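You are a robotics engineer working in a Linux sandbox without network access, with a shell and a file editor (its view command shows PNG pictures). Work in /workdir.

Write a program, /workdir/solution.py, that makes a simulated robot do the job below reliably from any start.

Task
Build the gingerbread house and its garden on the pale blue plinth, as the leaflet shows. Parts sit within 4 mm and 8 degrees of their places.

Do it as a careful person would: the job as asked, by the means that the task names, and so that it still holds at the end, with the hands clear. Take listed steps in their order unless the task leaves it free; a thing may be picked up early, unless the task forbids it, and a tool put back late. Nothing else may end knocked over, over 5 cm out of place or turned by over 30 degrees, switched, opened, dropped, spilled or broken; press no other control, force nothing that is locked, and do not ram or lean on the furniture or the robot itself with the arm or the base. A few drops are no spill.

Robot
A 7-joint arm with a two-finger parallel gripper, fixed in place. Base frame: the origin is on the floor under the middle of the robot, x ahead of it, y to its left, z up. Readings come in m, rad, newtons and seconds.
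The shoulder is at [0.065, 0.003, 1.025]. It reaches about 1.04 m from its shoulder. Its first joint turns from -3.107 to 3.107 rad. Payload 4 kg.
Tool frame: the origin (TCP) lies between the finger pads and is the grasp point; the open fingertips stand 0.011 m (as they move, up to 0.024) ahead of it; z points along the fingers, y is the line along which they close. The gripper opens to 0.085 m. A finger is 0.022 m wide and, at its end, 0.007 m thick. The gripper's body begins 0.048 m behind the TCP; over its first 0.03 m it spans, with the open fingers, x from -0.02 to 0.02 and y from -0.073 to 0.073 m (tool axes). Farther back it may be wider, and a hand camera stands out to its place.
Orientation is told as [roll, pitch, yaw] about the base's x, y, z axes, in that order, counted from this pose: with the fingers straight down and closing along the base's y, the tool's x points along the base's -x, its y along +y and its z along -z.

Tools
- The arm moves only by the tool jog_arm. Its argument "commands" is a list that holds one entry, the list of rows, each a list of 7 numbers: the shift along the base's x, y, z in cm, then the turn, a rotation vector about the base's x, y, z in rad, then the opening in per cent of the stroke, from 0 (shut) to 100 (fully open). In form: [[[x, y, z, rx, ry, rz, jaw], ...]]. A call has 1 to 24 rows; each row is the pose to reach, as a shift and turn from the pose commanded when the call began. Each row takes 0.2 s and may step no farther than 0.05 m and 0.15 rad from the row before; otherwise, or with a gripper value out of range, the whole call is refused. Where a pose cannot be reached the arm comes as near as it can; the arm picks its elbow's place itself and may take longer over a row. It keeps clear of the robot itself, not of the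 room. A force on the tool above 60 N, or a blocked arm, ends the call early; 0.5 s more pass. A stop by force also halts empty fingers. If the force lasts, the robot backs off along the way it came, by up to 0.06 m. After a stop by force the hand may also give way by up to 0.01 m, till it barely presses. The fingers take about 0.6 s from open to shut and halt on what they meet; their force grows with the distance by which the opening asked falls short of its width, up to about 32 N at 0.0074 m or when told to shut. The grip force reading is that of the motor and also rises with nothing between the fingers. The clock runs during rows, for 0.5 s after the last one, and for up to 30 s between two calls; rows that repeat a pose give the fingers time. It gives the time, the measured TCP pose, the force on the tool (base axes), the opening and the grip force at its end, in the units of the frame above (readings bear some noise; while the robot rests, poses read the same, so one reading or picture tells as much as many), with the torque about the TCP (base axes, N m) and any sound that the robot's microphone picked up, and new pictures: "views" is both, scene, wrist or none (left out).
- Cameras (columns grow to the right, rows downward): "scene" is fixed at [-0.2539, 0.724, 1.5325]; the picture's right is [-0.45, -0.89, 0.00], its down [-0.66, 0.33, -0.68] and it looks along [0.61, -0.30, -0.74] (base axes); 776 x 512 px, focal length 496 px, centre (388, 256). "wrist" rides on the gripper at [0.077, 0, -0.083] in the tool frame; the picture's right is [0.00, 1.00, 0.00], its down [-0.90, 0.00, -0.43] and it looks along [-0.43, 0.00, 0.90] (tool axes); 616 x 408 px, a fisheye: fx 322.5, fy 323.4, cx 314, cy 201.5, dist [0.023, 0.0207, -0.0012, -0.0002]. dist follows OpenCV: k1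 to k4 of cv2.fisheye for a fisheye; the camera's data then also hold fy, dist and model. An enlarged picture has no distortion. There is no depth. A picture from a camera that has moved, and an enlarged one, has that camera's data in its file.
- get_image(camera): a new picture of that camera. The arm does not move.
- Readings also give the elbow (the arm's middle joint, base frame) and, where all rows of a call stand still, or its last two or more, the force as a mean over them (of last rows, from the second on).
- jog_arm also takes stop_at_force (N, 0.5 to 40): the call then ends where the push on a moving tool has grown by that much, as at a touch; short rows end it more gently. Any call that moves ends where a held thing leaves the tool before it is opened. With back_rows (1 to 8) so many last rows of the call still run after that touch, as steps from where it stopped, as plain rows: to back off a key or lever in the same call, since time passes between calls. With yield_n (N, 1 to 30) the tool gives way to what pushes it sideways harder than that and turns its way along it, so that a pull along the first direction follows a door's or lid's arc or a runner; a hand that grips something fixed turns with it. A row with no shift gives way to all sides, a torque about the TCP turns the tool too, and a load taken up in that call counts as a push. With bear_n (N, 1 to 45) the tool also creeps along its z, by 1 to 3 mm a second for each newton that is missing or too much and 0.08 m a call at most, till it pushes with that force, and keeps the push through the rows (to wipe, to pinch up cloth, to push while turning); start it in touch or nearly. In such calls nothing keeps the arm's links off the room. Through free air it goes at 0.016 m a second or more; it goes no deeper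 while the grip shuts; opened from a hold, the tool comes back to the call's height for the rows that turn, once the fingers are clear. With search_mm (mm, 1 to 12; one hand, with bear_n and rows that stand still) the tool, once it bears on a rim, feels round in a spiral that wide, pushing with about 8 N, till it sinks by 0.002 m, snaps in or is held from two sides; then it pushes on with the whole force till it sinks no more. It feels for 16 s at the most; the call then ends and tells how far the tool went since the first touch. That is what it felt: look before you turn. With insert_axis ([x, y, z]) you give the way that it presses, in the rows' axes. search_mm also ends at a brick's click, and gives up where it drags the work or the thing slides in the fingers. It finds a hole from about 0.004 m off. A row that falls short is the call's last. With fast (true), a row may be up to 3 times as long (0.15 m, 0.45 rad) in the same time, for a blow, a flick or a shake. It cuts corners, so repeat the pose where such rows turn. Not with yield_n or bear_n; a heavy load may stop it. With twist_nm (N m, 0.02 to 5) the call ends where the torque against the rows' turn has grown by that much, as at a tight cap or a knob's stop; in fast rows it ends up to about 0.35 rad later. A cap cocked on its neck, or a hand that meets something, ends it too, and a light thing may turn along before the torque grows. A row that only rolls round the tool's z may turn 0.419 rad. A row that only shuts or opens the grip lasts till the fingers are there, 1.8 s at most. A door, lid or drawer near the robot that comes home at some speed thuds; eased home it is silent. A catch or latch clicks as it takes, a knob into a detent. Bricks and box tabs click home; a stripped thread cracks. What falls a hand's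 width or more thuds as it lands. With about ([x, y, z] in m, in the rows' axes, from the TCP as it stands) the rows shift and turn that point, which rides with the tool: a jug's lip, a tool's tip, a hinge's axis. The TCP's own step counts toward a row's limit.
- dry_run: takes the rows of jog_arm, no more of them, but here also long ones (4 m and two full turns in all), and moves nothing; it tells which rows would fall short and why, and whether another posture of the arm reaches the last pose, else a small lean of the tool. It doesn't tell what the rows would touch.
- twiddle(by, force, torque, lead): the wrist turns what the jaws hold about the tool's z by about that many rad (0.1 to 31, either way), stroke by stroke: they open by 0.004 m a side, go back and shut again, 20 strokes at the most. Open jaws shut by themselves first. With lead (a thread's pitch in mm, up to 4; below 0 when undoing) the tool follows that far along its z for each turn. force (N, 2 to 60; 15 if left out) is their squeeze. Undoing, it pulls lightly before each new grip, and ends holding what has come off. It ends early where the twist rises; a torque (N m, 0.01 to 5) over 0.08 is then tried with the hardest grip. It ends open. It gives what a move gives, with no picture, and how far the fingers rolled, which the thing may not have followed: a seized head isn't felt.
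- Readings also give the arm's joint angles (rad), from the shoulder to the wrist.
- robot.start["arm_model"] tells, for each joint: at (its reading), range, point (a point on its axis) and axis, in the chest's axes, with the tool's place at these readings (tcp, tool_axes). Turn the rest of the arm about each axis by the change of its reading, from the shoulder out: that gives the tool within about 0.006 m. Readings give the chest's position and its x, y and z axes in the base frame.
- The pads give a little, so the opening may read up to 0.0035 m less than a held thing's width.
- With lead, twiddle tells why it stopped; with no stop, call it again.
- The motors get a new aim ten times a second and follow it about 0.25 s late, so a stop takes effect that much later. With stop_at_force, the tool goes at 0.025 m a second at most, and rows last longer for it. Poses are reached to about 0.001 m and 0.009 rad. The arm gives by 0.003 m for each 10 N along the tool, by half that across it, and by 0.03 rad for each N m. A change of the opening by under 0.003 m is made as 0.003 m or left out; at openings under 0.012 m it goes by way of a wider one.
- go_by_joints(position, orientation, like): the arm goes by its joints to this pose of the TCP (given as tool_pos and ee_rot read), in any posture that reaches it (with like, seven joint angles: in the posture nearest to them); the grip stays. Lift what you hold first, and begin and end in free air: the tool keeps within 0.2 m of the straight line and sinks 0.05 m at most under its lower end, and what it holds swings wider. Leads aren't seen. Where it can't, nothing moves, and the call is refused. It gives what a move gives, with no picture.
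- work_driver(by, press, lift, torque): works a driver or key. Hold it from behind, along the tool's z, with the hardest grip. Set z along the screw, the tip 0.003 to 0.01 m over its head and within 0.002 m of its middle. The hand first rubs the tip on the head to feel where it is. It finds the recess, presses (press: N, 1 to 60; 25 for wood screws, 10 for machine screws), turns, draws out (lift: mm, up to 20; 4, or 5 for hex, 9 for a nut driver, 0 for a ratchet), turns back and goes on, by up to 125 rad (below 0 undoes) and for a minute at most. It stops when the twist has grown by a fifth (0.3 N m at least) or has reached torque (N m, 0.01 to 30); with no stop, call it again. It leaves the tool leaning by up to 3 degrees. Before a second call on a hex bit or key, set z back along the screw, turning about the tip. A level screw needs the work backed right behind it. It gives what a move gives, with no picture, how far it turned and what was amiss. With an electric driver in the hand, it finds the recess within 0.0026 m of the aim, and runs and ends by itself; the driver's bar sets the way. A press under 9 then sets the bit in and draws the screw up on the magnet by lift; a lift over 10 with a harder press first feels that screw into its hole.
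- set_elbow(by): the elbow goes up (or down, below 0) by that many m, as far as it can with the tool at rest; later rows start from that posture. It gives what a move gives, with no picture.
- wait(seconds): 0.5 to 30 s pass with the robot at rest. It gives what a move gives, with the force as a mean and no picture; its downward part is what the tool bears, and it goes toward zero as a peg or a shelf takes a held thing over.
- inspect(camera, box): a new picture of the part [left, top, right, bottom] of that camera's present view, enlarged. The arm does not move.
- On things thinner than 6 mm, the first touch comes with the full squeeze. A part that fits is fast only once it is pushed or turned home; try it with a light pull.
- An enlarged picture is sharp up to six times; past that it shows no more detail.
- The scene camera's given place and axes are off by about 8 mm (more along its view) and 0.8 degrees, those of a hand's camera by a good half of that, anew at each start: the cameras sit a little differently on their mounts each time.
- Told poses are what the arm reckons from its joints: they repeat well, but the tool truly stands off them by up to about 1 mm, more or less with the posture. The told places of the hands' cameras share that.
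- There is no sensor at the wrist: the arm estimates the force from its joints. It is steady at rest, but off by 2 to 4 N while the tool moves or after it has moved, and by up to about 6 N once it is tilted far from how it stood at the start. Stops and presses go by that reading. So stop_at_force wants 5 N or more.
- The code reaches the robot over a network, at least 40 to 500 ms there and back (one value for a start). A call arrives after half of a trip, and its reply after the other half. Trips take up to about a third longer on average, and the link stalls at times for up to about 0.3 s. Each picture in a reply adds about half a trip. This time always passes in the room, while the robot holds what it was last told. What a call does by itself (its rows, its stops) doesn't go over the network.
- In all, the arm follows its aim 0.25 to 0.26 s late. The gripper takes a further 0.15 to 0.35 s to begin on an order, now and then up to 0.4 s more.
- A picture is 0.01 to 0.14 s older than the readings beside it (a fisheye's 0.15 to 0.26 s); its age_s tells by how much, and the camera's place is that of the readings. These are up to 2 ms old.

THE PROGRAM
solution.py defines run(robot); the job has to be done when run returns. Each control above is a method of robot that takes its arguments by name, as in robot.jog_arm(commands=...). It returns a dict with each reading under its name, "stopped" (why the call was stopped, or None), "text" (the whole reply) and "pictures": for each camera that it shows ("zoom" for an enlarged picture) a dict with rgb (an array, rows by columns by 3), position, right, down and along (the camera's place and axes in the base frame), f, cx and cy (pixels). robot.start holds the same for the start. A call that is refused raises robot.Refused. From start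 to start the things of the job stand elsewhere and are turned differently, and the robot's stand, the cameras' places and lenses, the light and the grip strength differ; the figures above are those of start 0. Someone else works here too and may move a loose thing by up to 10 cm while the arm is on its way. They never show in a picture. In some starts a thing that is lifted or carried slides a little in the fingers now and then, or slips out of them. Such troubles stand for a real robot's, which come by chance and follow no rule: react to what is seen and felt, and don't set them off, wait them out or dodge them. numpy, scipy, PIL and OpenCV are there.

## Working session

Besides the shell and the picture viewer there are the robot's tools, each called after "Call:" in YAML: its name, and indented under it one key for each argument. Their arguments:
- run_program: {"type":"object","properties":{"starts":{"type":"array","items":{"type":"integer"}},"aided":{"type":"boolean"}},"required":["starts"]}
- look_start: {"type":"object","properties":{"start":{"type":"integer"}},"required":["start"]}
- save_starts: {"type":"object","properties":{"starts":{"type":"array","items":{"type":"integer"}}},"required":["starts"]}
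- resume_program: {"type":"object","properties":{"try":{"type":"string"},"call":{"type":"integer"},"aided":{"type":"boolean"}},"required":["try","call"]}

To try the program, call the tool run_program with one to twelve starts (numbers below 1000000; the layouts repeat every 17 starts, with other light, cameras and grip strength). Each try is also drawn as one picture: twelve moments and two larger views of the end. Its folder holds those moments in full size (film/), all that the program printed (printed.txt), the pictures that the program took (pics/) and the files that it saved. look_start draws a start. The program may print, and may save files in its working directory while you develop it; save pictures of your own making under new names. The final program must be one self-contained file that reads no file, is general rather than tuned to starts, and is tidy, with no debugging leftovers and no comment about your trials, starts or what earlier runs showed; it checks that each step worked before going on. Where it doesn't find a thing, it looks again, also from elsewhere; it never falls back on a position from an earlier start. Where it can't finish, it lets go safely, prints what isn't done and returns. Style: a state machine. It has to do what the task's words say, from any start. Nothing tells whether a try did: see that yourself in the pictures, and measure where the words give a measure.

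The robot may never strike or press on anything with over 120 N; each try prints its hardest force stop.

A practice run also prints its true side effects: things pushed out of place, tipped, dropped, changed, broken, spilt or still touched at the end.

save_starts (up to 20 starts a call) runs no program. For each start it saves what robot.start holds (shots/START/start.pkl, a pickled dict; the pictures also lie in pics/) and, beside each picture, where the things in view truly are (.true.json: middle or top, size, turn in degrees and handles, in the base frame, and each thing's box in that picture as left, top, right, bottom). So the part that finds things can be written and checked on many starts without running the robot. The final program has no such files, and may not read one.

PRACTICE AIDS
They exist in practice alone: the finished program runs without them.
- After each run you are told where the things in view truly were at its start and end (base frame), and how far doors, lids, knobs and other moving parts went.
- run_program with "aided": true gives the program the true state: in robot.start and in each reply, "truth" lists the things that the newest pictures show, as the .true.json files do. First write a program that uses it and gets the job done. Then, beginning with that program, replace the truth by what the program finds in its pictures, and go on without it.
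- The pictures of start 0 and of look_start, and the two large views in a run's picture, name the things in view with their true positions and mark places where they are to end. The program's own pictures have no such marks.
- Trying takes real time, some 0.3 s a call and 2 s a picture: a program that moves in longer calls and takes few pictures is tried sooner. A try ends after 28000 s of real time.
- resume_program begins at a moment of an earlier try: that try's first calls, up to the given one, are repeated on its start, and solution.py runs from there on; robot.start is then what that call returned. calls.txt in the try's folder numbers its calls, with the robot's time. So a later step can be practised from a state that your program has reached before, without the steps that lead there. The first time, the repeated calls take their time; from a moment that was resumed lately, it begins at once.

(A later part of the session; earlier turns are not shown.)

```bash
cd /workdir; cat src/c_vision.py src/e_arm.py
```

```text
# ---------------------------------------------------------------------------------------------------- vision

# Each colour's mean and deviation in redness, blueness and brightness, relative to the plinth's blue.
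PALETTE = {
    "blue": ((0.0, 0.01, -0.1), (0.03, 0.06, 0.25)), "socket": ((-0.11, 0.2, -1.0), (0.06, 0.1, 0.3)),
    "wood": ((0.165, -0.44, -0.35), (0.025, 0.045, 0.3)),
    "ginger": ((0.35, -0.49, -1.08), (0.045, 0.11, 0.4)), "chocolate": ((0.29, -0.21, -1.4), (0.045, 0.07, 0.27)),
    "wafer": ((0.155, -0.63, -0.6), (0.03, 0.1, 0.4)), "icing": ((0.15, -0.22, -0.05), (0.04, 0.08, 0.3)),
    "fir": ((-0.63, -0.7, -0.9), (0.16, 0.2, 0.42)), "lime": ((-0.43, -0.96, -0.45), (0.09, 0.17, 0.33)),
    "crimson": ((0.88, 0.02, -1.6), (0.18, 0.22, 0.4)),
    "red": ((0.94, -0.15, -1.4), (0.12, 0.12, 0.5)), "yellow": ((0.01, -1.05, -0.25), (0.06, 0.18, 0.35)),
    "orange": ((0.33, -0.38, -0.55), (0.04, 0.11, 0.35)), "purple": ((0.33, 0.22, -0.7), (0.07, 0.17, 0.45)),
}
BACKGROUND = {"blue", "wood"}
TO_FEATURES = np.array([[1, 0, 0], [-1.23, -1.15, 1], [0.3, 1, 0]], np.float32)


def likeness(logs, colour, shade=0.0):
    """How sure it is, from 0 to 1, that balanced logarithms of red, green and blue show a colour of the palette.

    The thing may lie in a shadow that takes up to `shade` off its brightness.
    """
    features = logs @ TO_FEATURES

    def density(name):
        mean, deviation = np.array(PALETTE[name], np.float32)
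        off = features - mean
        off[..., 2] += np.clip(-off[..., 2], 0, shade)
        return np.exp(-0.5 * ((off / deviation) ** 2).sum(-1)) / deviation.prod()

    own = density(colour)
    return own / (own + sum(density(name) for name in BACKGROUND - {colour}) + 3)


class View:
    """A picture with its camera's pose (x right, y down, z along the view)."""

    def __init__(self, picture):
        self.rgb = np.asarray(picture["rgb"])
        axes = np.array([picture["right"], picture["down"], picture["along"]], float).T
        self.pose = frame(picture["position"], Rotation.from_matrix(axes).as_matrix())
        self.focal = np.array([picture["f"], picture.get("fy", picture["f"])], float)
        self.centre = np.array([picture["cx"], picture["cy"]], float) - 0.5
        self.fisheye = picture.get("dist") if picture.get("model") == "fisheye" else None
        self.size = np.array(self.rgb.shape[1::-1])
        self.white, self.shade, self.blockers = None, 0.0, []

    @property
    def eye(self):
        return self.pose[:3, 3]

    def logs(self):
        return np.log(cv2.GaussianBlur(self.rgb.astype(np.float32), (0, 0), 0.7) + 8)

    def project(self, points):
        local = (np.asarray(points) - self.eye) @ self.pose[:3, :3]
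        if self.fisheye is None:
            return self.centre + self.focal * local[..., :2] / np.maximum(local[..., 2:], 1e-3)
        radius = np.linalg.norm(local[..., :2], axis=-1, keepdims=True) + 1e-12
        angle = np.arctan2(radius, local[..., 2:])
        bent = angle * (1 + sum(k * angle ** (2 * i + 2) for i, k in enumerate(self.fisheye)))
        return self.centre + self.focal * local[..., :2] * bent / radius

    def inside(self, pixels, margin=2):
        return ((pixels >= margin) & (pixels <= self.size - 1 - margin)).all(-1)

    def sample(self, image, pixels):
        """Values of an image of this view at a two-dimensional array of pixels."""
        return cv2.remap(image, pixels.astype(np.float32), None, cv2.INTER_LINEAR, borderMode=cv2.BORDER_REPLICATE)

    def free_of(self, bodies):
        """An image that is 1 wherever none of the bodies, and no part of the robot, is in the picture."""
        image = np.ones(self.rgb.shape[:2], np.float32)
        for body in [*bodies, *self.blockers]:
            for hull in body.shape.hulls:
                corners = placed(body.pose, hull.points[hull.vertices])
                corners = corners[(corners - self.eye) @ self.pose[:3, 2] > 0.02]
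                if len(corners) > 2:
                    cv2.fillConvexPoly(image, cv2.convexHull(self.project(corners).astype(np.int32)), 0)
        return cv2.erode(image, np.ones((5, 5), np.uint8))

    def sees(self, points, bodies):
        seen = self.inside(self.project(points))
        for body in [*bodies, *self.blockers]:
            if seen.any():
                seen[seen] = ~body.hides(points[seen], self.eye)
        return seen

    def likeness(self, pixels, colour):
        return likeness(self.sample(self.logs, pixels) - self.white, colour, self.shade)

    def flattened(self, image, plane, xs, ys):
        """An image of this view redrawn on a grid in the x-y plane of a pose, and which cells lie in the picture."""
        grid = np.stack([*np.meshgrid(xs, ys), np.zeros((len(ys), len(xs)))], -1)
        pixels = self.project(placed(plane, grid))
        return self.sample(image, pixels), self.inside(pixels)


class Trace:
    """How strongly a picture shows an edge at each distance from where a body's edges are expected."""

    def __init__(self, view, body, others, reach):
        points, tangents, first, second, outward, lengths, colours = body.shape.edges
        rays = unit(placed(inverse(body.pose), view.eye) - points)
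        facing = np.c_[(first * rays).sum(1), (second * rays).sum(1)]
        bend = (first * second).sum(1)
        rim, mark = (facing[:, 0] > 0) != (facing[:, 1] > 0), bend > 0.9999
        keep = rim | (facing.min(1) > 0.25) & (mark | (bend < 0.85))
        keep[keep] = view.sees(placed(body.pose, points[keep]), [body, *others])
        across = np.cross(tangents, rays)
        lengths = lengths * np.linalg.norm(across, axis=1)
        across = unit(across) * np.sign((across * outward).sum(1))[:, None]
        inset = body.shape.rounding * np.where(rim[:, None], 1.414 * outward - across, 0.414 * outward)
        self.view, self.points = view, (points - inset * ~mark[:, None])[keep]
        self.weights = (lengths * np.where(rim, 1.0, np.where(mark, 0.7, 0.3)))[keep]
        if not keep.any():
            return
        world = placed(body.pose, self.points)
        self.pixels = view.project(world)
        along, aside = (view.project(placed(body.pose, self.points + 0.1 * MM * way[keep])) - self.pixels
                        for way in (tangents, across))
        self.normals = unit(along)[:, ::-1] * [-1, 1]
        self.normals *= np.sign((self.normals * aside).sum(1))[:, None]
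        self.scale = view.focal[0] / np.linalg.norm(world.mean(0) - view.eye)
        self.span = int(np.clip(reach * self.scale, 4, 90)) + 3
        lines = self.pixels[:, None] + self.normals[:, None] * np.arange(-self.span, self.span + 1)[:, None]
        taps = [lines + along[:, None] * k for k in (-6, 0, 6)]
        slope = gaussian_filter1d(sum(view.sample(view.logs, tap) for tap in taps) / 3, 0.9, axis=1, order=1)
        self.contrast = np.linalg.norm(slope, axis=2) * view.inside(lines)
        self.response = self.contrast ** 2 / (self.contrast ** 2 + 0.04 ** 2)
        bounding = np.where(rim | mark, colours[:len(keep)], "")[keep]
        for colour in set(bounding) & set(PALETTE) if view.white is not None else ():
            rows, gap = bounding == colour, max(2, round(0.5 * MM * self.scale))
            match = np.pad(view.likeness(lines[rows], colour), ((0, 0), (gap, gap)), "edge")
            self.response[rows] *= 0.25 + 0.75 * match[:, :-2 * gap] * (1 - 0.6 * match[:, 2 * gap:])

    def offsets(self, pose):
        """How many pixels each edge sample lies outward of where it was traced, with the body at this pose."""
        return ((self.view.project(placed(pose, self.points)) - self.pixels) * self.normals).sum(1)

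    def peaks(self, offsets):
        """Offset and strength of the edge that lies nearest to each of these offsets."""
        cells, rows = np.arange(1 - self.span, self.span), np.arange(len(offsets))
        before, here, after = self.contrast[:, :-2], self.contrast[:, 1:-1], self.contrast[:, 2:]
        slack = 1.0 + 0.3 * MM * self.scale
        merit = (self.response[:, 1:-1] * ((here >= before) & (here > after))
                 * np.exp(-0.5 * ((cells - offsets[:, None]) / slack) ** 2))
        best = merit.argmax(1)
        before, here, after = before[rows, best], here[rows, best], after[rows, best]
        return cells[best] + 0.5 * (after - before) / np.maximum(2 * here - before - after, 1e-6), merit[rows, best]


Fit = collections.namedtuple("Fit", "pose quality seen doubt")


def spread(x, y, z, roll, pitch, yaw):
    """Standard deviations of a pose, from millimetres and degrees."""
    return np.r_[np.array([x, y, z]) * MM, np.array([roll, pitch, yaw]) * DEG]


def fit(body, views, prior, others=(), pivot=None):
    """Fits a body's edges to pictures.

    The body may have moved, along and about the axes of `pivot`, by the standard deviations `prior`.  The result
    holds the pose, the share of the edges that were found, their length and the standard deviations that remain.
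    """
    pivot = body.pose if pivot is None else pivot
    local, rng = inverse(pivot) @ body.pose, np.random.default_rng(0)
    lever = np.linalg.norm(placed(local, body.shape.corners), axis=1).max()
    change, width = np.zeros(6), 1.0

    def pose_at(amounts):
        return pivot @ motion(amounts * prior) @ local

    for stage in range(3):
        reach = 3 * width * (prior[:3].max() + lever * prior[3:].max())
        traces = [Trace(view, Body(body.shape, pose_at(change)), others, reach) for view in views]
        traces = [trace for trace in traces if len(trace.points) > 3]
        if not traces:
            return Fit(body.pose, 0.0, 0.0, prior)
        rates = [np.column_stack([trace.offsets(pose_at(change + step)) for step in np.eye(6) * 0.01]) / 0.01
                 for trace in traces]
        if stage < 2:
            change = change + best_shift(traces, rates, change, width, rng)
        width *= 0.3
    for _ in range(5):
        information, pull, found = np.eye(6), -change, 0.0
        for trace, rate in zip(traces, rates):
            offsets = trace.offsets(pose_at(change))
            peaks, strength = trace.peaks(offsets)
            weights = trace.weights / (10 * MM) * strength ** 2 / (0.4 ** 2 + (0.15 * MM * trace.scale) ** 2)
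            information += rate.T @ (rate * weights[:, None])
            pull = pull + rate.T @ (weights * (peaks - offsets))
            found += trace.weights @ strength
        change = change + np.linalg.solve(information, pull)
    seen = sum(trace.weights.sum() for trace in traces)
    return Fit(pose_at(change), found / seen, seen, prior * np.sqrt(np.diag(np.linalg.inv(information))))


def best_shift(traces, rates, change, width, rng):
    """The further change of pose that lays the edges best on the traces, by sampling ever more narrowly."""
    total = sum(trace.weights.sum() for trace in traces)

    def ranked(trials, blur):
        scores = -0.5 * ((change + trials) ** 2).sum(1) / 100
        for trace, rate in zip(traces, rates):
            offsets = trials @ rate.T
            response = gaussian_filter1d(trace.response, max(0.7, blur * np.median(offsets.std(0))), axis=1)
            response[:, [0, -1]] = 0
            cells = np.clip(np.rint(offsets).astype(int) + trace.span, 0, 2 * trace.span)
            scores += response[np.arange(len(rate)), cells] @ trace.weights / total
        return trials[np.argsort(-scores)]

    best, covariance = np.zeros(6), np.eye(6) * (1.4 * width) ** 2
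    for count in (1500, 600, 400, 300, 300, 200, 200):
        elite = ranked(np.vstack([best, rng.multivariate_normal(best, covariance, count)]), 0.12)[:25]
        best, covariance = elite[0], 0.8 * np.cov(elite.T) + 0.12 * covariance
    lines = np.vstack([np.eye(6), np.linalg.svd(np.vstack(rates), full_matrices=False)[2]])
    for _ in range(2):
        best = ranked(best + np.vstack([lines * step for step in np.linspace(-4, 4, 65) * width]), 0)[0]
    return best


def agreement(body, views, others, shifts=np.zeros((1, 3))):
    """How well, from 0 to 1, a body's visible skin has the right colours in the pictures, for each of some shifts."""
    points, normals, colours = (column[::len(column) // 150 + 1] for column in body.shape.skin)
    points, normals = placed(body.pose, points), normals @ body.pose[:3, :3].T
    right, total = collections.defaultdict(float), collections.defaultdict(float)
    for view in views:
        facing = (unit(view.eye - points) * normals).sum(1)
        seen = facing > 0.3
        seen[seen] = view.sees(points[seen], [body, *others])
        for colour in set(colours[seen]) & set(PALETTE):
            rows = seen & (colours == colour)
            right[colour] += view.likeness(view.project(points[rows] + shifts[:, None]), colour) @ facing[rows]
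            total[colour] += facing[rows].sum()
    if not total:
        return np.zeros(len(shifts))
    return np.exp(sum(total[c] * np.log(right[c] / total[c] + 0.01) for c in total) / sum(total.values()))


Finding = collections.namedtuple("Finding", "merit pose")
NOTHING = Finding(0.0, None)


def best_of(findings):
    return max([NOTHING, *findings], key=lambda finding: finding.merit)


def measure(body, views, others, prior, pivot):
    """Fits a body, and rates from 0 to 1 how well both edges and colours bear the fit out."""
    result = fit(body, views, prior, others, pivot)
    return Finding(result.quality * agreement(Body(body.shape, result.pose), views, others)[0], result.pose)


def track(body, views, others, pivot, usual, possible):
    """Measures a body that is usually about where it is thought to be, but may have slid or turned much farther.

    `usual` and `possible` are standard deviations along and about the axes of `pivot`.
    """
    best = measure(body, views, others, usual, pivot)
    steps = [np.arange(-4, 5) * 1.5 * reach if reach > 2 * MM else [0] for reach in possible[:3]]
    slides = np.array(list(itertools.product(*steps))) @ pivot[:3, :3].T
    scores = agreement(Body(body.shape, best.pose), views, others, slides)
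    slide = slides[np.argmax(scores * (1 - 2 * np.linalg.norm(slides, axis=1)))]
    starts = [shifted(best.pose, slide)] if slide.any() else []
    if best.merit < 0.65:
        turns = [sign * 2.3 * angles for angles in np.diag(possible)[3:] if angles.max() > 5 * DEG for sign in (1, -1)]
        starts += [body.pose] + [pivot @ motion(six) @ inverse(pivot) @ body.pose for six in turns]
    poses = [fit(Body(body.shape, start), views, possible, others, pivot).pose for start in starts]
    rival = best_of(measure(Body(body.shape, pose), views, others, usual, pivot) for pose in poses)
    return rival if rival.merit > 1.1 * best.merit + 0.06 else best


def find_plinth(view, shoulder, yaws):
    """The best fit of the plinth anywhere in a picture, starting from its pattern of pale blue and dark slots."""
    cell, half = 5 * MM, 42
    pattern = np.zeros((8 * half + 1,) * 2, np.float32)
    for outline, value in [(rectangle(0, 0, 210, 280), 1)] + [(mark[1], 0) for mark in PLINTH.marks]:
        cv2.fillConvexPoly(pattern, np.rint(outline * MM / cell * 4 + 4 * half).astype(np.int32), value)
    pattern = cv2.resize(pattern, (2 * half + 1,) * 2, interpolation=cv2.INTER_AREA)
    rim = cv2.dilate(pattern, np.ones((9, 9), np.uint8))
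    colours = view.rgb.astype(np.float32)
    blueness = np.minimum(colours[..., 2] - 0.6 * colours[..., 0], colours[..., 0] - 20)
    steps, best = np.arange(-1.0, 1.0, cell), (-1.0, None)
    planes = [frame(shoulder - UP * depth) for depth in np.arange(0.16, 0.42, 0.03)]
    maps = [view.flattened(blueness, plane, steps, steps) for plane in planes]
    for yaw in yaws:
        rotate = cv2.getRotationMatrix2D((half, half), -yaw, 1)
        template, mask = (cv2.warpAffine(image, rotate, pattern.shape) for image in (pattern, rim))
        template = mask * (template - (template * mask).sum() / mask.sum())
        for plane, (image, valid) in zip(planes, maps):
            scores = cv2.matchTemplate(image * valid, template, cv2.TM_CCORR) / np.abs(template).sum()
            _, score, _, (column, row) = cv2.minMaxLoc(scores)
            if score > best[0]:
                best = score, plane @ frame([steps[column + half], steps[row + half], 0], turn(UP * yaw * DEG))
    ray = unit(best[1][:3, 3] - view.eye)
    fits = [fit(Body(PLINTH, shifted(best[1], ray * depth)), [view], spread(6, 6, 12, 0.7, 0.7, 2))
            for depth in np.arange(-0.06, 0.2, 0.025)]
    return max(fits, key=lambda result: result.quality)


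def calibrate(tools, views, plinths, mount):
    """The wrist camera's error on its mount and the plinth's pose that agree best with the plinth's fits."""
    points = box(105, 140, (0, 0)) * MM
    seen = [placed(inverse(view.pose) @ plinth, points) for view, plinth in zip(views, plinths)]
    level = frame(plinths[0][:3, 3], turn(UP * math.atan2(plinths[0][1, 0], plinths[0][0, 0])))
    prior = np.r_[spread(5, 5, 7, 0.6, 0.6, 0.6), spread(50, 50, 50, 0.1, 0.1, 10)]

    def misses(amounts):
        error, change = (motion(six) for six in (amounts * prior).reshape(2, 6))
        gaps = [placed(tool @ mount @ error, corners) - placed(level @ change, points)
                for tool, corners in zip(tools, seen)]
        return np.r_[np.ravel(gaps) / (0.7 * MM), amounts]

    result = least_squares(misses, np.zeros(12), loss="soft_l1", f_scale=2.0)
    error, change = (motion(six) for six in (result.x * prior).reshape(2, 6))
    return error, level @ change, 0.7 * MM * np.sqrt(np.mean(result.fun[:-12] ** 2))


# ---------------------------------------------------------------------------------------------------- the arm

DOWN = np.diag([-1.0, 1.0, -1.0])
UPPER_ARM, FOREARM, WRIST, LONGEST = 0.4208, 0.3144, 0.3095, 0.729
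STROKE = 85.0
ARM_LINKS = [Shape([(lathed([(60, -60), (60, length / MM + 60)], 8), "white")]) for length in (UPPER_ARM, FOREARM)]


class Stopped(Exception):
    """A move ended before its goal."""


class Arm:
    """Moves the tool; keeps the readings, the commanded pose (`aim`) and where the last move began (`origin`)."""

    def __init__(self, robot):
        self.robot = robot
        model = robot.start["arm_model"]
        self.ranges = np.array(model["range"])
        self.shoulder = np.array(robot.start["chest position"]) + [*model["point"][0][:2], model["point"][1][2]]
        self._read(robot.start)
        self.aim = self.origin = self.pose
        self.opening, self.arrivals = STROKE, 0

    def _read(self, reply):
        self.pose = frame(reply["tool_pos"], Rotation.from_euler("xyz", reply["ee_rot"]).as_matrix() @ DOWN)
        self.joints, self.elbow = np.array(reply["joint angles"]), np.array(reply["elbow"])
        self.force = np.array(reply["contact_force"])
        self.width, self.squeeze = reply["gripper_width"] / MM, reply["grip_force"]
        if reply["stopped"]:
            self.aim, self.arrivals = self.pose, 0
            raise Stopped(reply["stopped"])

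    def joints_for(self, pose):
        """Joint angles that reach a pose with the elbow at its highest."""
        reach = pose[:3, 3] - WRIST * pose[:3, 2] - self.shoulder
        bend = math.acos(np.clip((reach @ reach - UPPER_ARM ** 2 - FOREARM ** 2) / (2 * UPPER_ARM * FOREARM), -1, 1))
        heading = math.atan2(reach[1], reach[0])
        lift = (math.atan2(math.hypot(*reach[:2]), reach[2])
                - math.atan2(FOREARM * math.sin(bend), UPPER_ARM + FOREARM * math.cos(bend)))
        rest = (turn(UP * heading) @ turn(Y_AXIS * (lift + bend))).T @ pose[:3, :3]
        roll, flex = -math.atan2(rest[1, 2], rest[0, 2]), math.acos(np.clip(rest[2, 2], -1, 1))
        spin = math.pi - math.atan2(rest[2, 1], -rest[2, 0])
        if abs(roll) > 1.9:
            roll, flex, spin = wrapped(roll + math.pi), -flex, spin + math.pi
        return np.array([heading, lift, 0, bend, roll, flex, wrapped(spin)])

    def slack(self, pose):
        """How far, in rad, the joints stay from their limits and the elbow from being straight, at a pose.

        The last joint is left out: a small swing of the elbow makes up for what it lacks of a whole turn.
        """
        joints = self.joints_for(pose)
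        return min((joints - self.ranges[:, 0])[:6].min(), (self.ranges[:, 1] - joints)[:6].min(), joints[3] - 0.2)

    def within_reach(self, pose):
        """A pose, drawn in toward the shoulder if the arm would have to be straight for it."""
        reach = pose[:3, 3] - WRIST * pose[:3, 2] - self.shoulder
        spare = math.sqrt(LONGEST ** 2 - reach[2] ** 2) - math.hypot(*reach[:2])
        return shifted(pose, unit(reach * [1, 1, 0]) * min(0.0, spare))

    def course(self, start, goal):
        """Poses on the straight line to a goal, turning the way round that the joints allow."""
        first, last = self.joints_for(start), self.joints_for(goal)
        first, last = (np.array([j[0], j[1] + j[3], j[5] * math.sin(j[4]), j[5] * math.cos(j[4]), j[4] + j[6]])
                       for j in (first, last))
        twist = self.joints[4] + self.joints[6]
        first[4] = twist + wrapped(first[4] - twist)
        count = 1 + int(max(np.linalg.norm(goal[:3, 3] - start[:3, 3]) / 0.02, np.abs(last - first).max() / 0.15))
        poses = []
        for share in np.linspace(0, 1, count + 1)[1:]:
            heading, dip, *flex, twist = first + share * (last - first)
            rotation = turn(UP * heading) @ turn(Y_AXIS * dip) @ turn([*flex, 0]) @ turn(UP * (math.pi - twist))
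            poses.append(self.within_reach(frame(start[:3, 3] + share * (goal[:3, 3] - start[:3, 3]), rotation)))
        return poses

    def links(self):
        """The upper arm and the forearm where they now are."""
        ends = [self.shoulder, self.elbow, placed(self.pose, -WRIST * UP)]
        return [Body(link, frame(start, turn(turn_between(UP, end - start))))
                for link, start, end in zip(ARM_LINKS, ends, ends[1:])]

    def _jog(self, poses, **options):
        rows = [[*(pose[:3, 3] - self.aim[:3, 3]) * 100, *turn_of(pose[:3, :3] @ self.aim[:3, :3].T),
                 100 * self.opening / STROKE] for pose in poses]
        self._read(self.robot.jog_arm(commands=[np.array(rows).tolist()], **options))
        self.aim = poses[-1]

    def follow(self, poses, speed=0.18, **options):
        """Goes through the poses, starting and stopping softly; tells whether the tool got to the last one."""
        poses = [self.aim, *poses]
        rows_to = np.cumsum([0] + [max(np.linalg.norm(b[:3, 3] - a[:3, 3]) / (0.2 * speed),
                                       np.linalg.norm(turn_of(b[:3, :3] @ a[:3, :3].T)) / 0.11, 1e-6)
                                   for a, b in zip(poses, poses[1:])])
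        positions = interp1d(rows_to, [pose[:3, 3] for pose in poses], axis=0)
        rotations = Slerp(rows_to, Rotation.from_matrix([pose[:3, :3] for pose in poses]))
        stops = np.linspace(0, rows_to[-1], math.ceil(rows_to[-1] / 20) + 1)
        for begin, end in zip(stops, stops[1:]):
            steps = np.r_[0.35, 0.7, np.ones(max(0, math.ceil(end - begin - 2.1))), 0.7, 0.35]
            marks = np.minimum(begin + np.cumsum(steps) / steps.sum() * (end - begin), rows_to[-1])
            self._jog([frame(positions(mark), rotations(mark).as_matrix()) for mark in marks], **options)
            miss = motion_of(inverse(self.aim) @ self.pose)
            if np.linalg.norm(miss[:3]) > 3 * MM or np.linalg.norm(miss[3:]) > 0.025:
                self.aim, self.arrivals = self.pose, 0
                return False
            if not options:
                self.arrivals += 1
                self.aim = self.aim @ motion(miss * max(0.08, 1 / (self.arrivals + 1)))
        return True

    def move(self, *poses, speed=0.12, **options):
        """Goes through the poses in straight lines."""
        self.origin = self.aim
        if not self.follow(poses, speed, **options) and not self.follow(poses[-1:], speed / 2, **options):
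            raise Stopped("the arm fell short of its goal")

    def feel(self, pose, speed, force):
        """Goes toward a pose until it meets a force; tells whether the way was free."""
        self.origin = self.aim
        try:
            return self.follow([pose], speed, stop_at_force=force)
        except Stopped:
            return False

    def back_off(self):
        """Goes a short way back toward where the last move began."""
        way = self.origin[:3, 3] - self.aim[:3, 3]
        self.move(shifted(self.aim, unit(way) * min(25 * MM, np.linalg.norm(way))), speed=0.04)

    def travel(self, poses):
        """Goes a long way through free air, and keeps the elbow up."""
        self.origin = shifted(self.aim, 0.2 * UP)
        for _ in range(4):
            arrived = self.follow(poses)
            if abs(self.joints[2]) > 0.25 or not arrived:
                self._read(self.robot.set_elbow(by=0.4))
            if arrived:
                return
            misses = [np.linalg.norm(motion_of(inverse(pose) @ self.pose) * [5, 5, 5, 1, 1, 1]) for pose in poses]
            poses = poses[np.argmin(misses):]
        self.swing(poses[-1])

    def swing(self, goal):
        """Goes by the joints, into the posture with the elbow at its highest."""
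        angles = Rotation.from_matrix(goal[:3, :3] @ DOWN).as_euler("xyz")
        self._read(self.robot.go_by_joints(position=goal[:3, 3].tolist(), orientation=angles.tolist(),
                                           like=self.joints_for(goal).tolist()))
        self.aim = goal

    def grip(self, opening):
        """Drives the fingers to an opening in mm."""
        self.opening = opening
        try:
            self._jog([self.aim] * 3)
        except Stopped:
            self._jog([self.aim] * 3)

    def rest(self):
        """Lets the arm settle, so that the next picture shows it where the readings say."""
        self._jog([self.aim])


class Cameras:
    """Takes pictures and corrects them for how each camera truly sits and renders colours."""

    def __init__(self, robot, arm):
        self.robot, self.arm = robot, arm
        self.lenses = {name: View(picture) for name, picture in robot.start["pictures"].items()}
        self.mount = inverse(arm.pose) @ self.lenses["wrist"].pose
        self.errors = {name: np.eye(4) for name in self.lenses}
        self.whites = dict.fromkeys(self.lenses)

    def _view(self, camera, picture):
        view, opening = View(picture), round(self.arm.width)
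        view.pose, view.white = view.pose @ self.errors[camera], self.whites[camera]
        view.blockers = [Body(hand(opening, camera == "scene"), self.arm.pose)]
        view.blockers += self.arm.links() if camera == "scene" else []
        return view

    def whole(self, camera):
        return self._view(camera, self.robot.get_image(camera=camera)["pictures"][camera])

    def close_up(self, camera, points, least=90):
        """An enlarged picture that holds the points, or the whole picture if they lie outside it."""
        lens = self.lenses[camera]
        if camera == "wrist":
            lens.pose = self.arm.pose @ self.mount
        pixels = lens.project(placed(lens.pose @ inverse(lens.pose @ self.errors[camera]), points))
        low, high = np.maximum(pixels.min(0), 0), np.minimum(pixels.max(0), lens.size)
        if (high - low).min() <= 0:
            return self.whole(camera)
        half = np.minimum(max((high - low).max() * 0.55, least / 2), lens.size / 2)
        middle = np.clip((low + high) / 2, half, lens.size - half)
        corners = [int(value) for value in (*middle - half, *middle + half)]
        return self._view(camera, self.robot.inspect(camera=camera, box=corners)["pictures"]["zoom"])

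    def tool_for(self, target, distance, heading, tilt, above=0.12):
        """The tool's pose from which the wrist camera sees a target `above` rad over the middle of its picture.

        It looks from a distance, toward a heading and tilted from straight down by an angle.
        """
        level = turn(UP * heading)
        sight = level @ [math.sin(tilt), 0, -math.cos(tilt)]
        rotation = level @ turn(-Y_AXIS * (tilt + above)) @ np.array([[0, 1, 0], [1, 0, 0], [0, 0, -1.0]])
        return frame(target - distance * sight, rotation) @ inverse(self.mount)
```

```bash
cd /workdir; cat src/f_parts.py src/h_plan.py
```

```text
# ---------------------------------------------------------------------------------------------------- the parts

# A grip is a width in mm, how many mm short of it the jaws are driven at each try, and the force that then holds.
Grip = collections.namedtuple("Grip", "width shortfalls firm")
Grasp = collections.namedtuple("Grasp", "pose grip cost")
# Twins are turns that leave a part the same, rests the ways it can lie, stages the heights by which it is let down.
Kind = collections.namedtuple("Kind", "shape colour grasps twins rests stages")

# Plates break and gumdrops dent in a hard grip, so the jaws only just close on them.  The wafer roll gives a little.
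PLATE_GRIP = Grip(PLATE, (0.85,) * 5, 2.4)
GUMDROP_GRIP = Grip(18, (1.2, 1.4, 1.4, 1.5, 1.6), 2.2)
CANDY_GRIP = Grip(10, (2.0,) * 3, 2.8)
ROLL_GRIP = Grip(12.5, (2.0,) * 2, 1.8)
KNOB_GRIP = Grip(18, (2.0, 2.5, 3.0), 6.5)
CHIMNEY_FACE_GRIP, CHIMNEY_SIDE_GRIP = (Grip(width, (1.5, 2.0, 2.5), 5.5) for width in (22, 36))
TAB_STAGES = (TAB_DEPTH + 4, TAB_DEPTH - 5, 0)
GUMDROP_DEPTH = 13.0


def grasps(grip, heights, leans=(0,), across=0, offsets=(0,), past=0, cost=0.0):
    """Ways to hold a part with a grip.

    The fingertips reach `past` mm beyond one of the heights, best the first; the tool leans in the plane of its pads.
    """
    return [Grasp(at(yaw=across) @ at(x=offset, z=height, pitch=lean) @ at(yaw=side, roll=180)
                  @ at(z=past - fingertip(grip.width)), grip,
                  cost + min(3.0, (lean / 30) ** 2) + abs(height - heights[0]) / 5 + abs(offset) / 25)
            for height, lean, offset, side in itertools.product(
                heights, sorted({sign * lean for lean in leans for sign in (1, -1)}), offsets, (0, 180))]


def spins(count):
    return [at(yaw=360 * k / count) for k in range(count)]


def plate_kind(shape, colour, heights, twins=1, stages=TAB_STAGES, offsets=(0,)):
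    holds = grasps(PLATE_GRIP, heights, (0, 12, 22, 32, 42), offsets=offsets)
    return Kind(shape, colour, holds, spins(twins), [at(roll=90)], stages)


def gumdrop_kind(shape, colour):
    holds = (grasps(GUMDROP_GRIP, (12,), (0, 12)) + grasps(GUMDROP_GRIP, (14,), (22,))
             + grasps(GUMDROP_GRIP, (10.5,), (35, 48, 56)) + grasps(GUMDROP_GRIP, (12,), (72, 90, 108), past=3))
    return Kind(shape, colour, holds, spins(24), [at(), at(pitch=90)], (GUMDROP_DEPTH + 4, GUMDROP_DEPTH - 6))


WALLS = plate_kind(WALL, "ginger", (29, 35), 2, offsets=(0, 8, -8, 16, -16, 26, -26))
DARK_TREES = plate_kind(DARK_TREE, "fir", (26, 30), 2)
LIGHT_TREES = plate_kind(LIGHT_TREE, "lime", (51.5, 54), 2, (54, 43, 18, 0))
FENCES = plate_kind(FENCE, "wafer", (6, 10), 2)
CANDIES = Kind(CANDY, "icing", grasps(CANDY_GRIP, (24,), (0, 15, 30)) + grasps(CANDY_GRIP, (32,), (64,), past=-0.8),
               spins(24), [at(pitch=90)], TAB_STAGES)
PANELS = Kind(PANEL, "ginger", [grasp for across, cost in ((0, 0), (45, 0.8), (90, 1.2), (135, 0.8))
                                for height, lean in ((7.5, 0), (10, 15), (12.5, 30))
                                for grasp in grasps(KNOB_GRIP, (height,), (lean,), across, cost=cost + lean / 12)],
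              spins(2), [at()], (16, 0))
ROLLS = Kind(ROLL, "wafer", [grasp for heights, lean in (((-3.5, -2), 0), ((-2.5, -1), 12), ((-0.5,), 24), ((1.5,), 36))
                             for grasp in grasps(ROLL_GRIP, heights, (lean,), offsets=(0, 14, -14, 28, -28))],
             [spin @ at(roll=angle) for spin in spins(2) for angle in (0, 11, -11)], [at()], (10, 0))
CHIMNEYS = Kind(CHIMNEY, "chocolate", grasps(CHIMNEY_FACE_GRIP, (20.5, 24), (0, 15, 45))
                + grasps(CHIMNEY_SIDE_GRIP, (20.5, 16), (0, 15, 45), 90, cost=0.3)
                + grasps(CHIMNEY_FACE_GRIP, (25,), (70, 90, 110, 135), past=2)
                + grasps(CHIMNEY_SIDE_GRIP, (20,), (70, 90, 110, 135, 180), 90, past=2),
                spins(2), [at(), at(roll=90), at(pitch=90), at(roll=180)], (23, 0))


def lying(shape, rest, place):
    """The pose of a shape that is turned as `rest` and lies on a level surface, with its middle over a place."""
    middle, lowest = placed(rest, shape.middle), placed(rest, shape.corners)[:, 2].min()
    return shifted(rest, place - [middle[0], middle[1], lowest])


class Part:
    """One part of the house: where the kit offers it and where it belongs, in the kit's frame, and where it is."""

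    def __init__(self, name, kind, goal, home=None):
        self.name, self.kind, self.shape, self.goal, self.home = name, kind, kind.shape, goal, home
        self.pose, self.held, self.done = None, None, False
        self.mishaps = []

    @property
    def body(self):
        return Body(self.shape, self.pose)


def parts_in_order():
    """The parts in the order of the leaflet's steps."""
    def racked(x, y):
        return at(x, y, -1, -90)

    def roof(side):
        return at(30, 0, RIDGE_Z, roll=-side * ROOF_SLOPE) @ at(y=side * 33.8)

    return [
        Part("door gable", plate_kind(DOOR_GABLE, "ginger", (63,)), at(-16, 0, 0, -90), racked(55, 235)),
        Part("window gable", plate_kind(WINDOW_GABLE, "ginger", (63,)), at(76, 0, 0, -90), racked(100, 235)),
        Part("right wall", WALLS, at(30, -46.5), racked(55, 360)),
        Part("left wall", WALLS, at(30, 46.5), racked(100, 360)),
        Part("left roof panel", PANELS, roof(1)),
        Part("right roof panel", PANELS, roof(-1)),
        Part("ridge roll", ROLLS, at(30, 0, 99)),
        Part("chimney", CHIMNEYS, at(62, 0, 89, 90)),
        Part("right dark tree half", DARK_TREES, at(40, -106, 0, -90), racked(10, 285)),
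        Part("left dark tree half", DARK_TREES, at(40, 106, 0, -90), racked(10, 370)),
        Part("left light tree half", LIGHT_TREES, at(40, 106), at(-120, -200, MAT_Z, -90)),
        Part("right light tree half", LIGHT_TREES, at(40, -106), at(-120, -285, MAT_Z, -90)),
        Part("door", plate_kind(DOOR, "crimson", (16, 20), 2, offsets=(0, 5, -5)), at(-40, -18), racked(10, 200)),
        Part("figure", plate_kind(FIGURE, "ginger", (28, 33)), at(-40, 75, 0, -90), racked(-35, 200)),
        Part("orange gumdrop", gumdrop_kind(ORANGE_GUMDROP, "orange"), at(-42, -70, -GUMDROP_DEPTH)),
        Part("purple gumdrop", gumdrop_kind(PURPLE_GUMDROP, "purple"), at(-42, -108, -GUMDROP_DEPTH)),
        Part("right candy stick", CANDIES, at(-86, -30), racked(-110, 330)),
        Part("left candy stick", CANDIES, at(-86, 30), racked(-110, 380)),
        Part("right fence", FENCES, at(-86, -75, 0, -90), racked(-35, 285)),
        Part("left fence", FENCES, at(-86, 75, 0, -90), racked(-35, 370))]


# The table, the mat, the rack, the candy sticks' stand, the light trees' stands and the roll's cradle.
FIXTURES = [Shape([(corners, "wood") for corners in pieces]) for pieces in (
    [box((-400, 500), 900, (-60, TABLE_Z))], [box((-170, 130), 420, (TABLE_Z, MAT_Z))],
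    [box((-55, 120), (165, 410), (MAT_Z, -1))], [box((-130, -90), (310, 400), (MAT_Z, -1))],
    [box(x, y, (MAT_Z, z)) + [-120, place, 0] for place in (-200, -285) for x, y, z in ((12, 3.5, 8), (10, 21, -11))],
    [box(2.5, 2.5, (MAT_Z, -12)) + [x, y, 0] for x in (-65, -45) for y in (-195, -275)])]


class Bench:
    """What is known of the kit on the table."""

    def __init__(self, kit):
        self.kit, self.parts = kit, parts_in_order()
        self.plinth = Body(PLINTH, kit)
        self.fixtures = [self.plinth] + [Body(shape, kit) for shape in FIXTURES]
        for part in self.parts:
            part.pose = None if part.home is None else kit @ part.home

    def point(self, x, y, z):
        return placed(self.kit, np.array([x, y, z]) * MM)

    def part_bodies(self, but=None):
        return [part.body for part in self.parts if part is not but and part.pose is not None]

    def bodies(self, but=None):
        return self.fixtures + self.part_bodies(but)

    def leaflet(self, behind=()):
        """The space that is left to the leaflet, which leans back behind the mat and behind the given points."""
        foot = max([130, *(placed(inverse(self.kit), point)[0] / MM + 12 for point in behind)])
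        return Body(LEAFLET_SPACE, self.kit @ at(foot, 0, TABLE_Z))

    def ground(self, point):
        """The point on the plinth, the rack, the mat or the table that lies under or over a point."""
        x, y, _ = placed(inverse(self.kit), point)
        shapes = [body.shape for body in self.fixtures[:5]]
        top = max([TABLE_Z * MM] + [shape.high[2] for shape in shapes
                                    if (shape.low[:2] < (x, y)).all() and (shape.high[:2] > (x, y)).all()])
        return placed(self.kit, [x, y, top])

    def sightings(self, part, views, around=None, count=5):
        """The places where the pictures best agree on a patch of the part's colour, over the table or near a point."""
        cell, others = 4 * MM, self.part_bodies(part)
        xs, ys = np.arange(-0.25, 0.28, cell), np.arange(-0.64, 0.64, cell)
        if around is not None:
            xs, ys = (np.arange(-0.16, 0.16, cell) + middle for middle in placed(inverse(self.kit), around)[:2])
        plane, votes, voters = self.kit @ at(z=-7), 0.0, 0.5
        for view in views:
            logs, inside = view.flattened(view.logs, plane, xs, ys)
            free = inside * view.flattened(view.free_of(others), plane, xs, ys)[0]
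            votes, voters = votes + free * likeness(logs - view.white, part.kind.colour), voters + free
        size, grid = np.sort(part.shape.high - part.shape.low), np.stack(np.meshgrid(xs, ys), -1)
        chart = cv2.GaussianBlur(votes / voters, (0, 0), 0.25 * size[1] / cell)
        for _ in range(count):
            strength, place = chart.max(), grid.reshape(-1, 2)[chart.argmax()]
            if strength < 0.06:
                return
            for _ in range(6):
                patch = np.linalg.norm(grid - place, axis=2) < part.shape.radius + 2 * cell
                place = np.average(grid[patch], 0, np.maximum(chart[patch] - 0.4 * strength, 1e-9))
            chart[patch | (chart == strength)] = 0
            yield self.ground(placed(plane, [*place, 0]))

    def measure(self, part, pose, views, mm):
        """Measures a part that may lie so many mm from a pose."""
        body = Body(part.shape, pose)
        finding = measure(body, views, self.bodies(part), spread(mm, mm, 2, 3.5, 3.5, 2 * mm), frame(body.middle))
        return finding._replace(pose=self.settled(part.shape, finding.pose))

    def settled(self, shape, pose):
        """A measured pose, brought down onto the surface that the shape lies on, if it lies on one."""
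        gap = gaps([Body(shape, pose)], self.fixtures[:5], 5 * MM).min()
        return levelled(shape, shifted(pose, -gap * UP) if abs(gap) < 4.5 * MM else pose)

    def at_rest(self, part, views, place):
        """The best finding of a part near a place, in any of the ways that it can lie."""
        others, shape = self.bodies(part), part.shape
        views = [view for view in views if view.sees(place[None] + 10 * MM * UP, others)[0]]
        views = sorted(views, key=lambda view: np.linalg.norm(view.eye - place) / view.focal[0])[:5]
        steps = np.linspace(-1, 1, 5) * max(7 * MM, 0.2 * shape.radius)
        shifts, starts = np.array(list(itertools.product(steps, steps, [0]))), []
        for rest in part.kind.rests if views else ():
            poses = [lying(shape, spin @ rest, place) for spin in spins(24)]
            scores = np.array([agreement(Body(shape, pose), views, (), shifts) for pose in poses])
            starts += [shifted(poses[spin], shifts[scores[spin].argmax()]) for spin in np.argsort(-scores.max(1))[:3]]
        return best_of(self.measure(part, start, views, 3.5) for start in starts)

    def seated(self, part, views):
        """The best finding of a part in its place in the kit or in the house."""
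        return best_of(self.measure(part, self.kit @ seat, views, 2) for seat in (part.home, part.goal)
                       if seat is not None)

    def locate(self, part, views, around=None):
        """The best finding of a part that lies loose, anywhere or near a point."""
        return best_of(self.at_rest(part, views, place) for place in self.sightings(part, views, around))

    def sits_right(self, part):
        """Whether a part is well within what the task allows of its place."""
        goal = self.kit @ part.goal
        miss = np.linalg.norm(part.body.middle - placed(goal, part.shape.middle))
        axes = [0] if part.shape is ROLL else [2] if len(part.kind.twins) > 2 else [0, 2]
        return miss < 3 * MM and all(abs(goal[:3, axis] @ part.pose[:3, axis]) > math.cos(6 * DEG) for axis in axes)

    def covered(self, part):
        """Whether another part rests on this one."""
        later = [other.body for other in self.parts[self.parts.index(part) + 1:] if other.done]
        return (gaps([Body(part.shape, shifted(part.pose, 6 * MM * UP))], later, MM) < -2 * MM).any()


# ---------------------------------------------------------------------------------------------------- planning

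CLEAR, ROOMY, TIGHT = 15 * MM, 8 * MM, 0.6 * MM
EASY, DETOUR, HOPELESS = 13.0, 3.0, 45.0
Pick = collections.namedtuple("Pick", "cost pose opening")
Place = collections.namedtuple("Place", "cost goal route stages retreat opening")
Plan = collections.namedtuple("Plan", "cost grasp pick place final")
Viewpoint = collections.namedtuple("Viewpoint", "cost sight tool")


def crowding(movers, bodies):
    """A cost that grows as the movers come near the bodies, and is prohibitive where they touch."""
    distances = gaps(movers, bodies, ROOMY)
    return 3 * ((1 - distances / ROOMY) ** 2).sum() + HOPELESS * (distances.min() < TIGHT)


def cheapest(options, bound=HOPELESS):
    """The cheapest outcome under a bound; each option is a least cost and a function that works out the rest."""
    best = None
    for least, work_out in sorted(options, key=lambda option: option[0]):
        if least >= bound:
            break
        outcome = work_out(least)
        if outcome is not None and outcome.cost < bound:
            best, bound = outcome, outcome.cost
    return best


def raised(pose, mm):
    return shifted(pose, mm * MM * UP)


class Planner:
    """Chooses grasps, ways and viewpoints that the arm reaches and that keep the hand off everything else."""

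    def __init__(self, arm, cameras, bench):
        self.arm, self.cameras, self.bench = arm, cameras, bench

    def strain(self, tool):
        """A cost that grows as the joints come near their limits, at a pose and over it."""
        if tool[2, 2] > -0.4 or abs(tool[2, 1]) > 0.65:
            return HOPELESS
        slack = min(self.arm.slack(tool), self.arm.slack(raised(tool, 80)))
        wound = abs(self.arm.joints_for(tool)[6]) > 2.9
        return HOPELESS if slack < 0.08 else 6 * max(0.0, 0.45 - slack) + 0.7 * wound

    def pick(self, part, pose, grasp, bound=HOPELESS):
        """The best way to come down with a grasp on a part at a pose."""
        bodies = self.bench.bodies(part) + [self.bench.leaflet(placed(pose, part.shape.corners))]

        def work_out(twin, opening, least):
            hands = [Body(hand(opening), raised(twin @ grasp.pose, rise)) for rise in (0, 15, 35, 60)]
            return Pick(least + crowding(hands, bodies), twin, opening)

        options = []
        for twin in (pose @ twin for twin in part.kind.twins):
            tool = twin @ grasp.pose
            cost = self.strain(tool) + 30 * tool[2, 1] ** 2
            cost += 2 * sum(np.abs((tool - other) * [1, 1, 1, 25]).max() < 0.1 for other in part.mishaps)
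            options += [(cost + extra, functools.partial(work_out, twin, round(grasp.grip.width + play)))
                        for play, extra in ((13, 0), (7, 0.5))]
        return cheapest(options, bound)

    def routes(self, entry):
        """Ways for a part to get over its goal: straight, from the front, or twisted between its neighbours."""
        front = shifted(entry, -45 * MM * self.bench.kit[:3, 0])
        return [(0.0, [raised(entry, 25), entry]), (0.8, [raised(front, 20), front, entry]),
                *[(0.8, [raised(entry, 60) @ at(yaw=twist), entry @ at(yaw=twist), entry]) for twist in (25, -25)]]

    def place(self, part, goal, stages, grasp, bound=HOPELESS):
        """The best way to bring a part to a goal with a grasp, and to leave it there."""
        bodies = self.bench.bodies(part) + [self.bench.leaflet()]
        closed, opening = round(grasp.grip.width), round(grasp.grip.width + 9)

        def bring(twin, route, least):
            above = [raised(route[0], rise) for rise in (25, 50)]
            cost = crowding([Body(hand(closed), pose @ grasp.pose) for pose in route + above], bodies)
            cost += crowding([Body(part.shape, pose) for pose in route[:-1] + above], bodies)
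            cost += 3 * (1 - self.visible(part, route[-1], route[-1] @ grasp.pose))
            return Place(least + cost, twin, route, stages, None, opening)

        def leave(place, tool, retreat, least):
            hands = [Body(hand(opening), raised(shifted(tool, retreat * share), rise))
                     for share, rise in ((0, 0), (0.3, 0), (0.6, 0), (1, 0), (1, 25), (1, 50))]
            return place._replace(cost=least + crowding(hands, bodies), retreat=retreat)

        def work_out(twin, least):
            tool = raised(twin, stages[-1]) @ grasp.pose
            if gaps([Body(hand(opening), tool)], bodies, ROOMY).min() < TIGHT:
                return None
            place = cheapest([(least + extra + 0.5 * self.strain(route[0] @ grasp.pose),
                               functools.partial(bring, twin, route))
                              for extra, route in self.routes(raised(twin, stages[0]))], bound)
            ways = [UP, -tool[:3, 2], -self.bench.kit[:3, 0]]
            return place and cheapest([(place.cost + 0.1 * rank, functools.partial(leave, place, tool, way * 45 * MM))
                                       for rank, way in enumerate(ways) if abs(way @ tool[:3, 1]) < 0.15], bound)

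        return cheapest([(self.strain(goal @ twin @ grasp.pose) + 30 * twin[2, 1] ** 2,
                          functools.partial(work_out, goal @ twin)) for twin in part.kind.twins], bound)

    def visible(self, part, pose, tool):
        """The share of a part at a pose that the rest of the kit leaves open to the wrist camera."""
        points = placed(pose, part.shape.cloud[::len(part.shape.cloud) // 40 + 1])
        eye = (tool @ self.cameras.mount)[:3, 3]
        return 1 - np.any([body.hides(points, eye) for body in self.bench.part_bodies(part)], 0).mean()

    def transfer(self, part, goal, stages, final):
        """The best plan for taking a part to a goal with one grasp, or None."""
        def work_out(grasp, least):
            pick = self.pick(part, part.pose, grasp, HOPELESS - least)
            place = pick and self.place(part, goal, stages, grasp, HOPELESS - least - pick.cost)
            return place and Plan(least + pick.cost + place.cost, grasp, pick, place, final)

        return cheapest([(grasp.cost, functools.partial(work_out, grasp)) for grasp in part.kind.grasps])

    def stations(self, part):
        """Where a part can be set down for a while, and by which stages: vacant slots, or a free spot of the mat."""
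        bench, shape = self.bench, part.shape
        foot = shape.corners[shape.corners[:, 2] < -10 * MM]
        slots = [(bench.kit @ other.home, part.kind.stages) for other in bench.parts if other.home is not None and (
            other is part or other.done and len(foot) and other.shape.distance(foot).max() < 0.1 * MM)]
        if slots and part.pose[2, 2] > 0.9:
            return slots
        obstacles, edge = [bench.plinth, *bench.fixtures[3:], *bench.part_bodies(part)], round(shape.radius / MM)

        def worth(spot):
            column = spot + np.outer(np.arange(3, 40, 6) * MM, UP)
            room = min(body.distance(column, shape.radius + 0.05) for body in obstacles) - shape.radius
            return min(room, 3 * room - 0.03) - 0.25 * abs(np.linalg.norm((spot - self.arm.shoulder)[:2]) - 0.55)

        spot = max((bench.point(x, y, MAT_Z) for x in range(edge - 165, 125 - edge, 15)
                    for y in range(edge - 415, 415 - edge, 15)), key=worth)
        return slots + [(lying(shape, frame(rotation=bench.kit[:3, :3]) @ spin @ rest, spot), (12, 0))
                        for rest in part.kind.rests for spin in spins(8)]

    def plan(self, part):
        """The first leg of the best way for a part to its place, with up to two stops for a new grasp, or None."""
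        goal, stages = self.bench.kit @ part.goal, part.kind.stages
        direct = self.transfer(part, goal, stages, True)
        if direct is not None and direct.cost < EASY:
            return direct

        def costs(way, *where):
            outcomes = [way(part, *where, grasp) for grasp in part.kind.grasps]
            return np.array([math.inf if outcome is None else outcome.cost + grasp.cost / 2
                             for outcome, grasp in zip(outcomes, part.kind.grasps)])

        stations = self.stations(part)
        table = np.array([costs(self.pick, pose) for pose, _ in stations])
        onward = (table + costs(self.place, goal, stages)).min(1)
        onward = np.minimum(onward, ((table[:, None] + table).min(2) + DETOUR + onward).min(1))
        totals = (table + costs(self.pick, part.pose)).min(1) + DETOUR + onward
        for index in np.argsort(totals):
            if totals[index] < (math.inf if direct is None else direct.cost):
                leg = self.transfer(part, *stations[index], False)
                if leg is not None:
                    return leg
        return direct

    def refuge(self, part, grasp):
        """The best way to set a held part down out of the way, or None."""
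        places = [self.place(part, pose, stages, grasp) for pose, stages in self.stations(part)]
        return min(filter(None, places), key=lambda place: place.cost, default=None)

    def viewpoints(self, target, distance, count, part=None):
        """Tool poses from which the wrist camera sees a point from well different directions."""
        bodies, options = self.bench.bodies(), []
        for heading, tilt in itertools.product(np.arange(0, 360, 20) * DEG, (0.1, 0.35, 0.6, 0.8)):
            tool = self.cameras.tool_for(target, distance, heading, tilt)
            if self.arm.slack(tool) > 0.15 and abs(self.arm.joints_for(tool)[6]) < 2.9:
                options.append((abs(tilt - 0.4), unit(target - (tool @ self.cameras.mount)[:3, 3]), tool))

        def work_out(sight, tool, least):
            room = gaps([Body(hand(round(self.arm.opening)), tool)], [*bodies, self.bench.leaflet([target])], 0.02)
            unseen = 0 if part is None else 1 - self.visible(part, part.pose, tool)
            return Viewpoint(least + 4 * unseen + HOPELESS * (room.min() < 0.02), sight, tool)

        chosen, joints = [], self.arm.joints
        for _ in range(count):
            best = cheapest([(cost + 0.15 * np.abs(self.arm.joints_for(tool) - joints).max()
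                              + sum(4 * max(0.0, 0.65 - np.linalg.norm(sight - other.sight)) for other in chosen),
                              functools.partial(work_out, sight, tool)) for cost, sight, tool in options])
            if best is not None:
                chosen.append(best)
                joints = self.arm.joints_for(best.tool)
        return [viewpoint.tool for viewpoint in chosen]

    def crossing(self, goal, carried):
        """The lowest arch on which the hand, with what it carries, gets from over where it is to over a goal."""
        bodies, shapes = self.bench.bodies(carried), [(hand(round(self.arm.opening)), np.eye(4))]
        if carried is not None:
            shapes.append((carried.shape, carried.held))
        tools, rises = [self.arm.aim, *self.arm.course(self.arm.aim, goal)], []
        for tool in tools:
            for rise in np.arange(0, 0.25, 0.008):
                lifted = self.arm.within_reach(shifted(tool, rise * UP))
                if gaps([Body(shape, lifted @ offset) for shape, offset in shapes], bodies, CLEAR).min() >= CLEAR:
                    break
            rises.append(rise)
        arch = np.array(rises)
        for first, last in itertools.combinations(range(len(arch)), 2):
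            chord = np.linspace(rises[first], rises[last], last - first + 1)
            arch[first:last + 1] = np.maximum(arch[first:last + 1], chord)
        return [self.arm.within_reach(shifted(tool, rise * UP)) for tool, rise in zip(tools, arch)]
```

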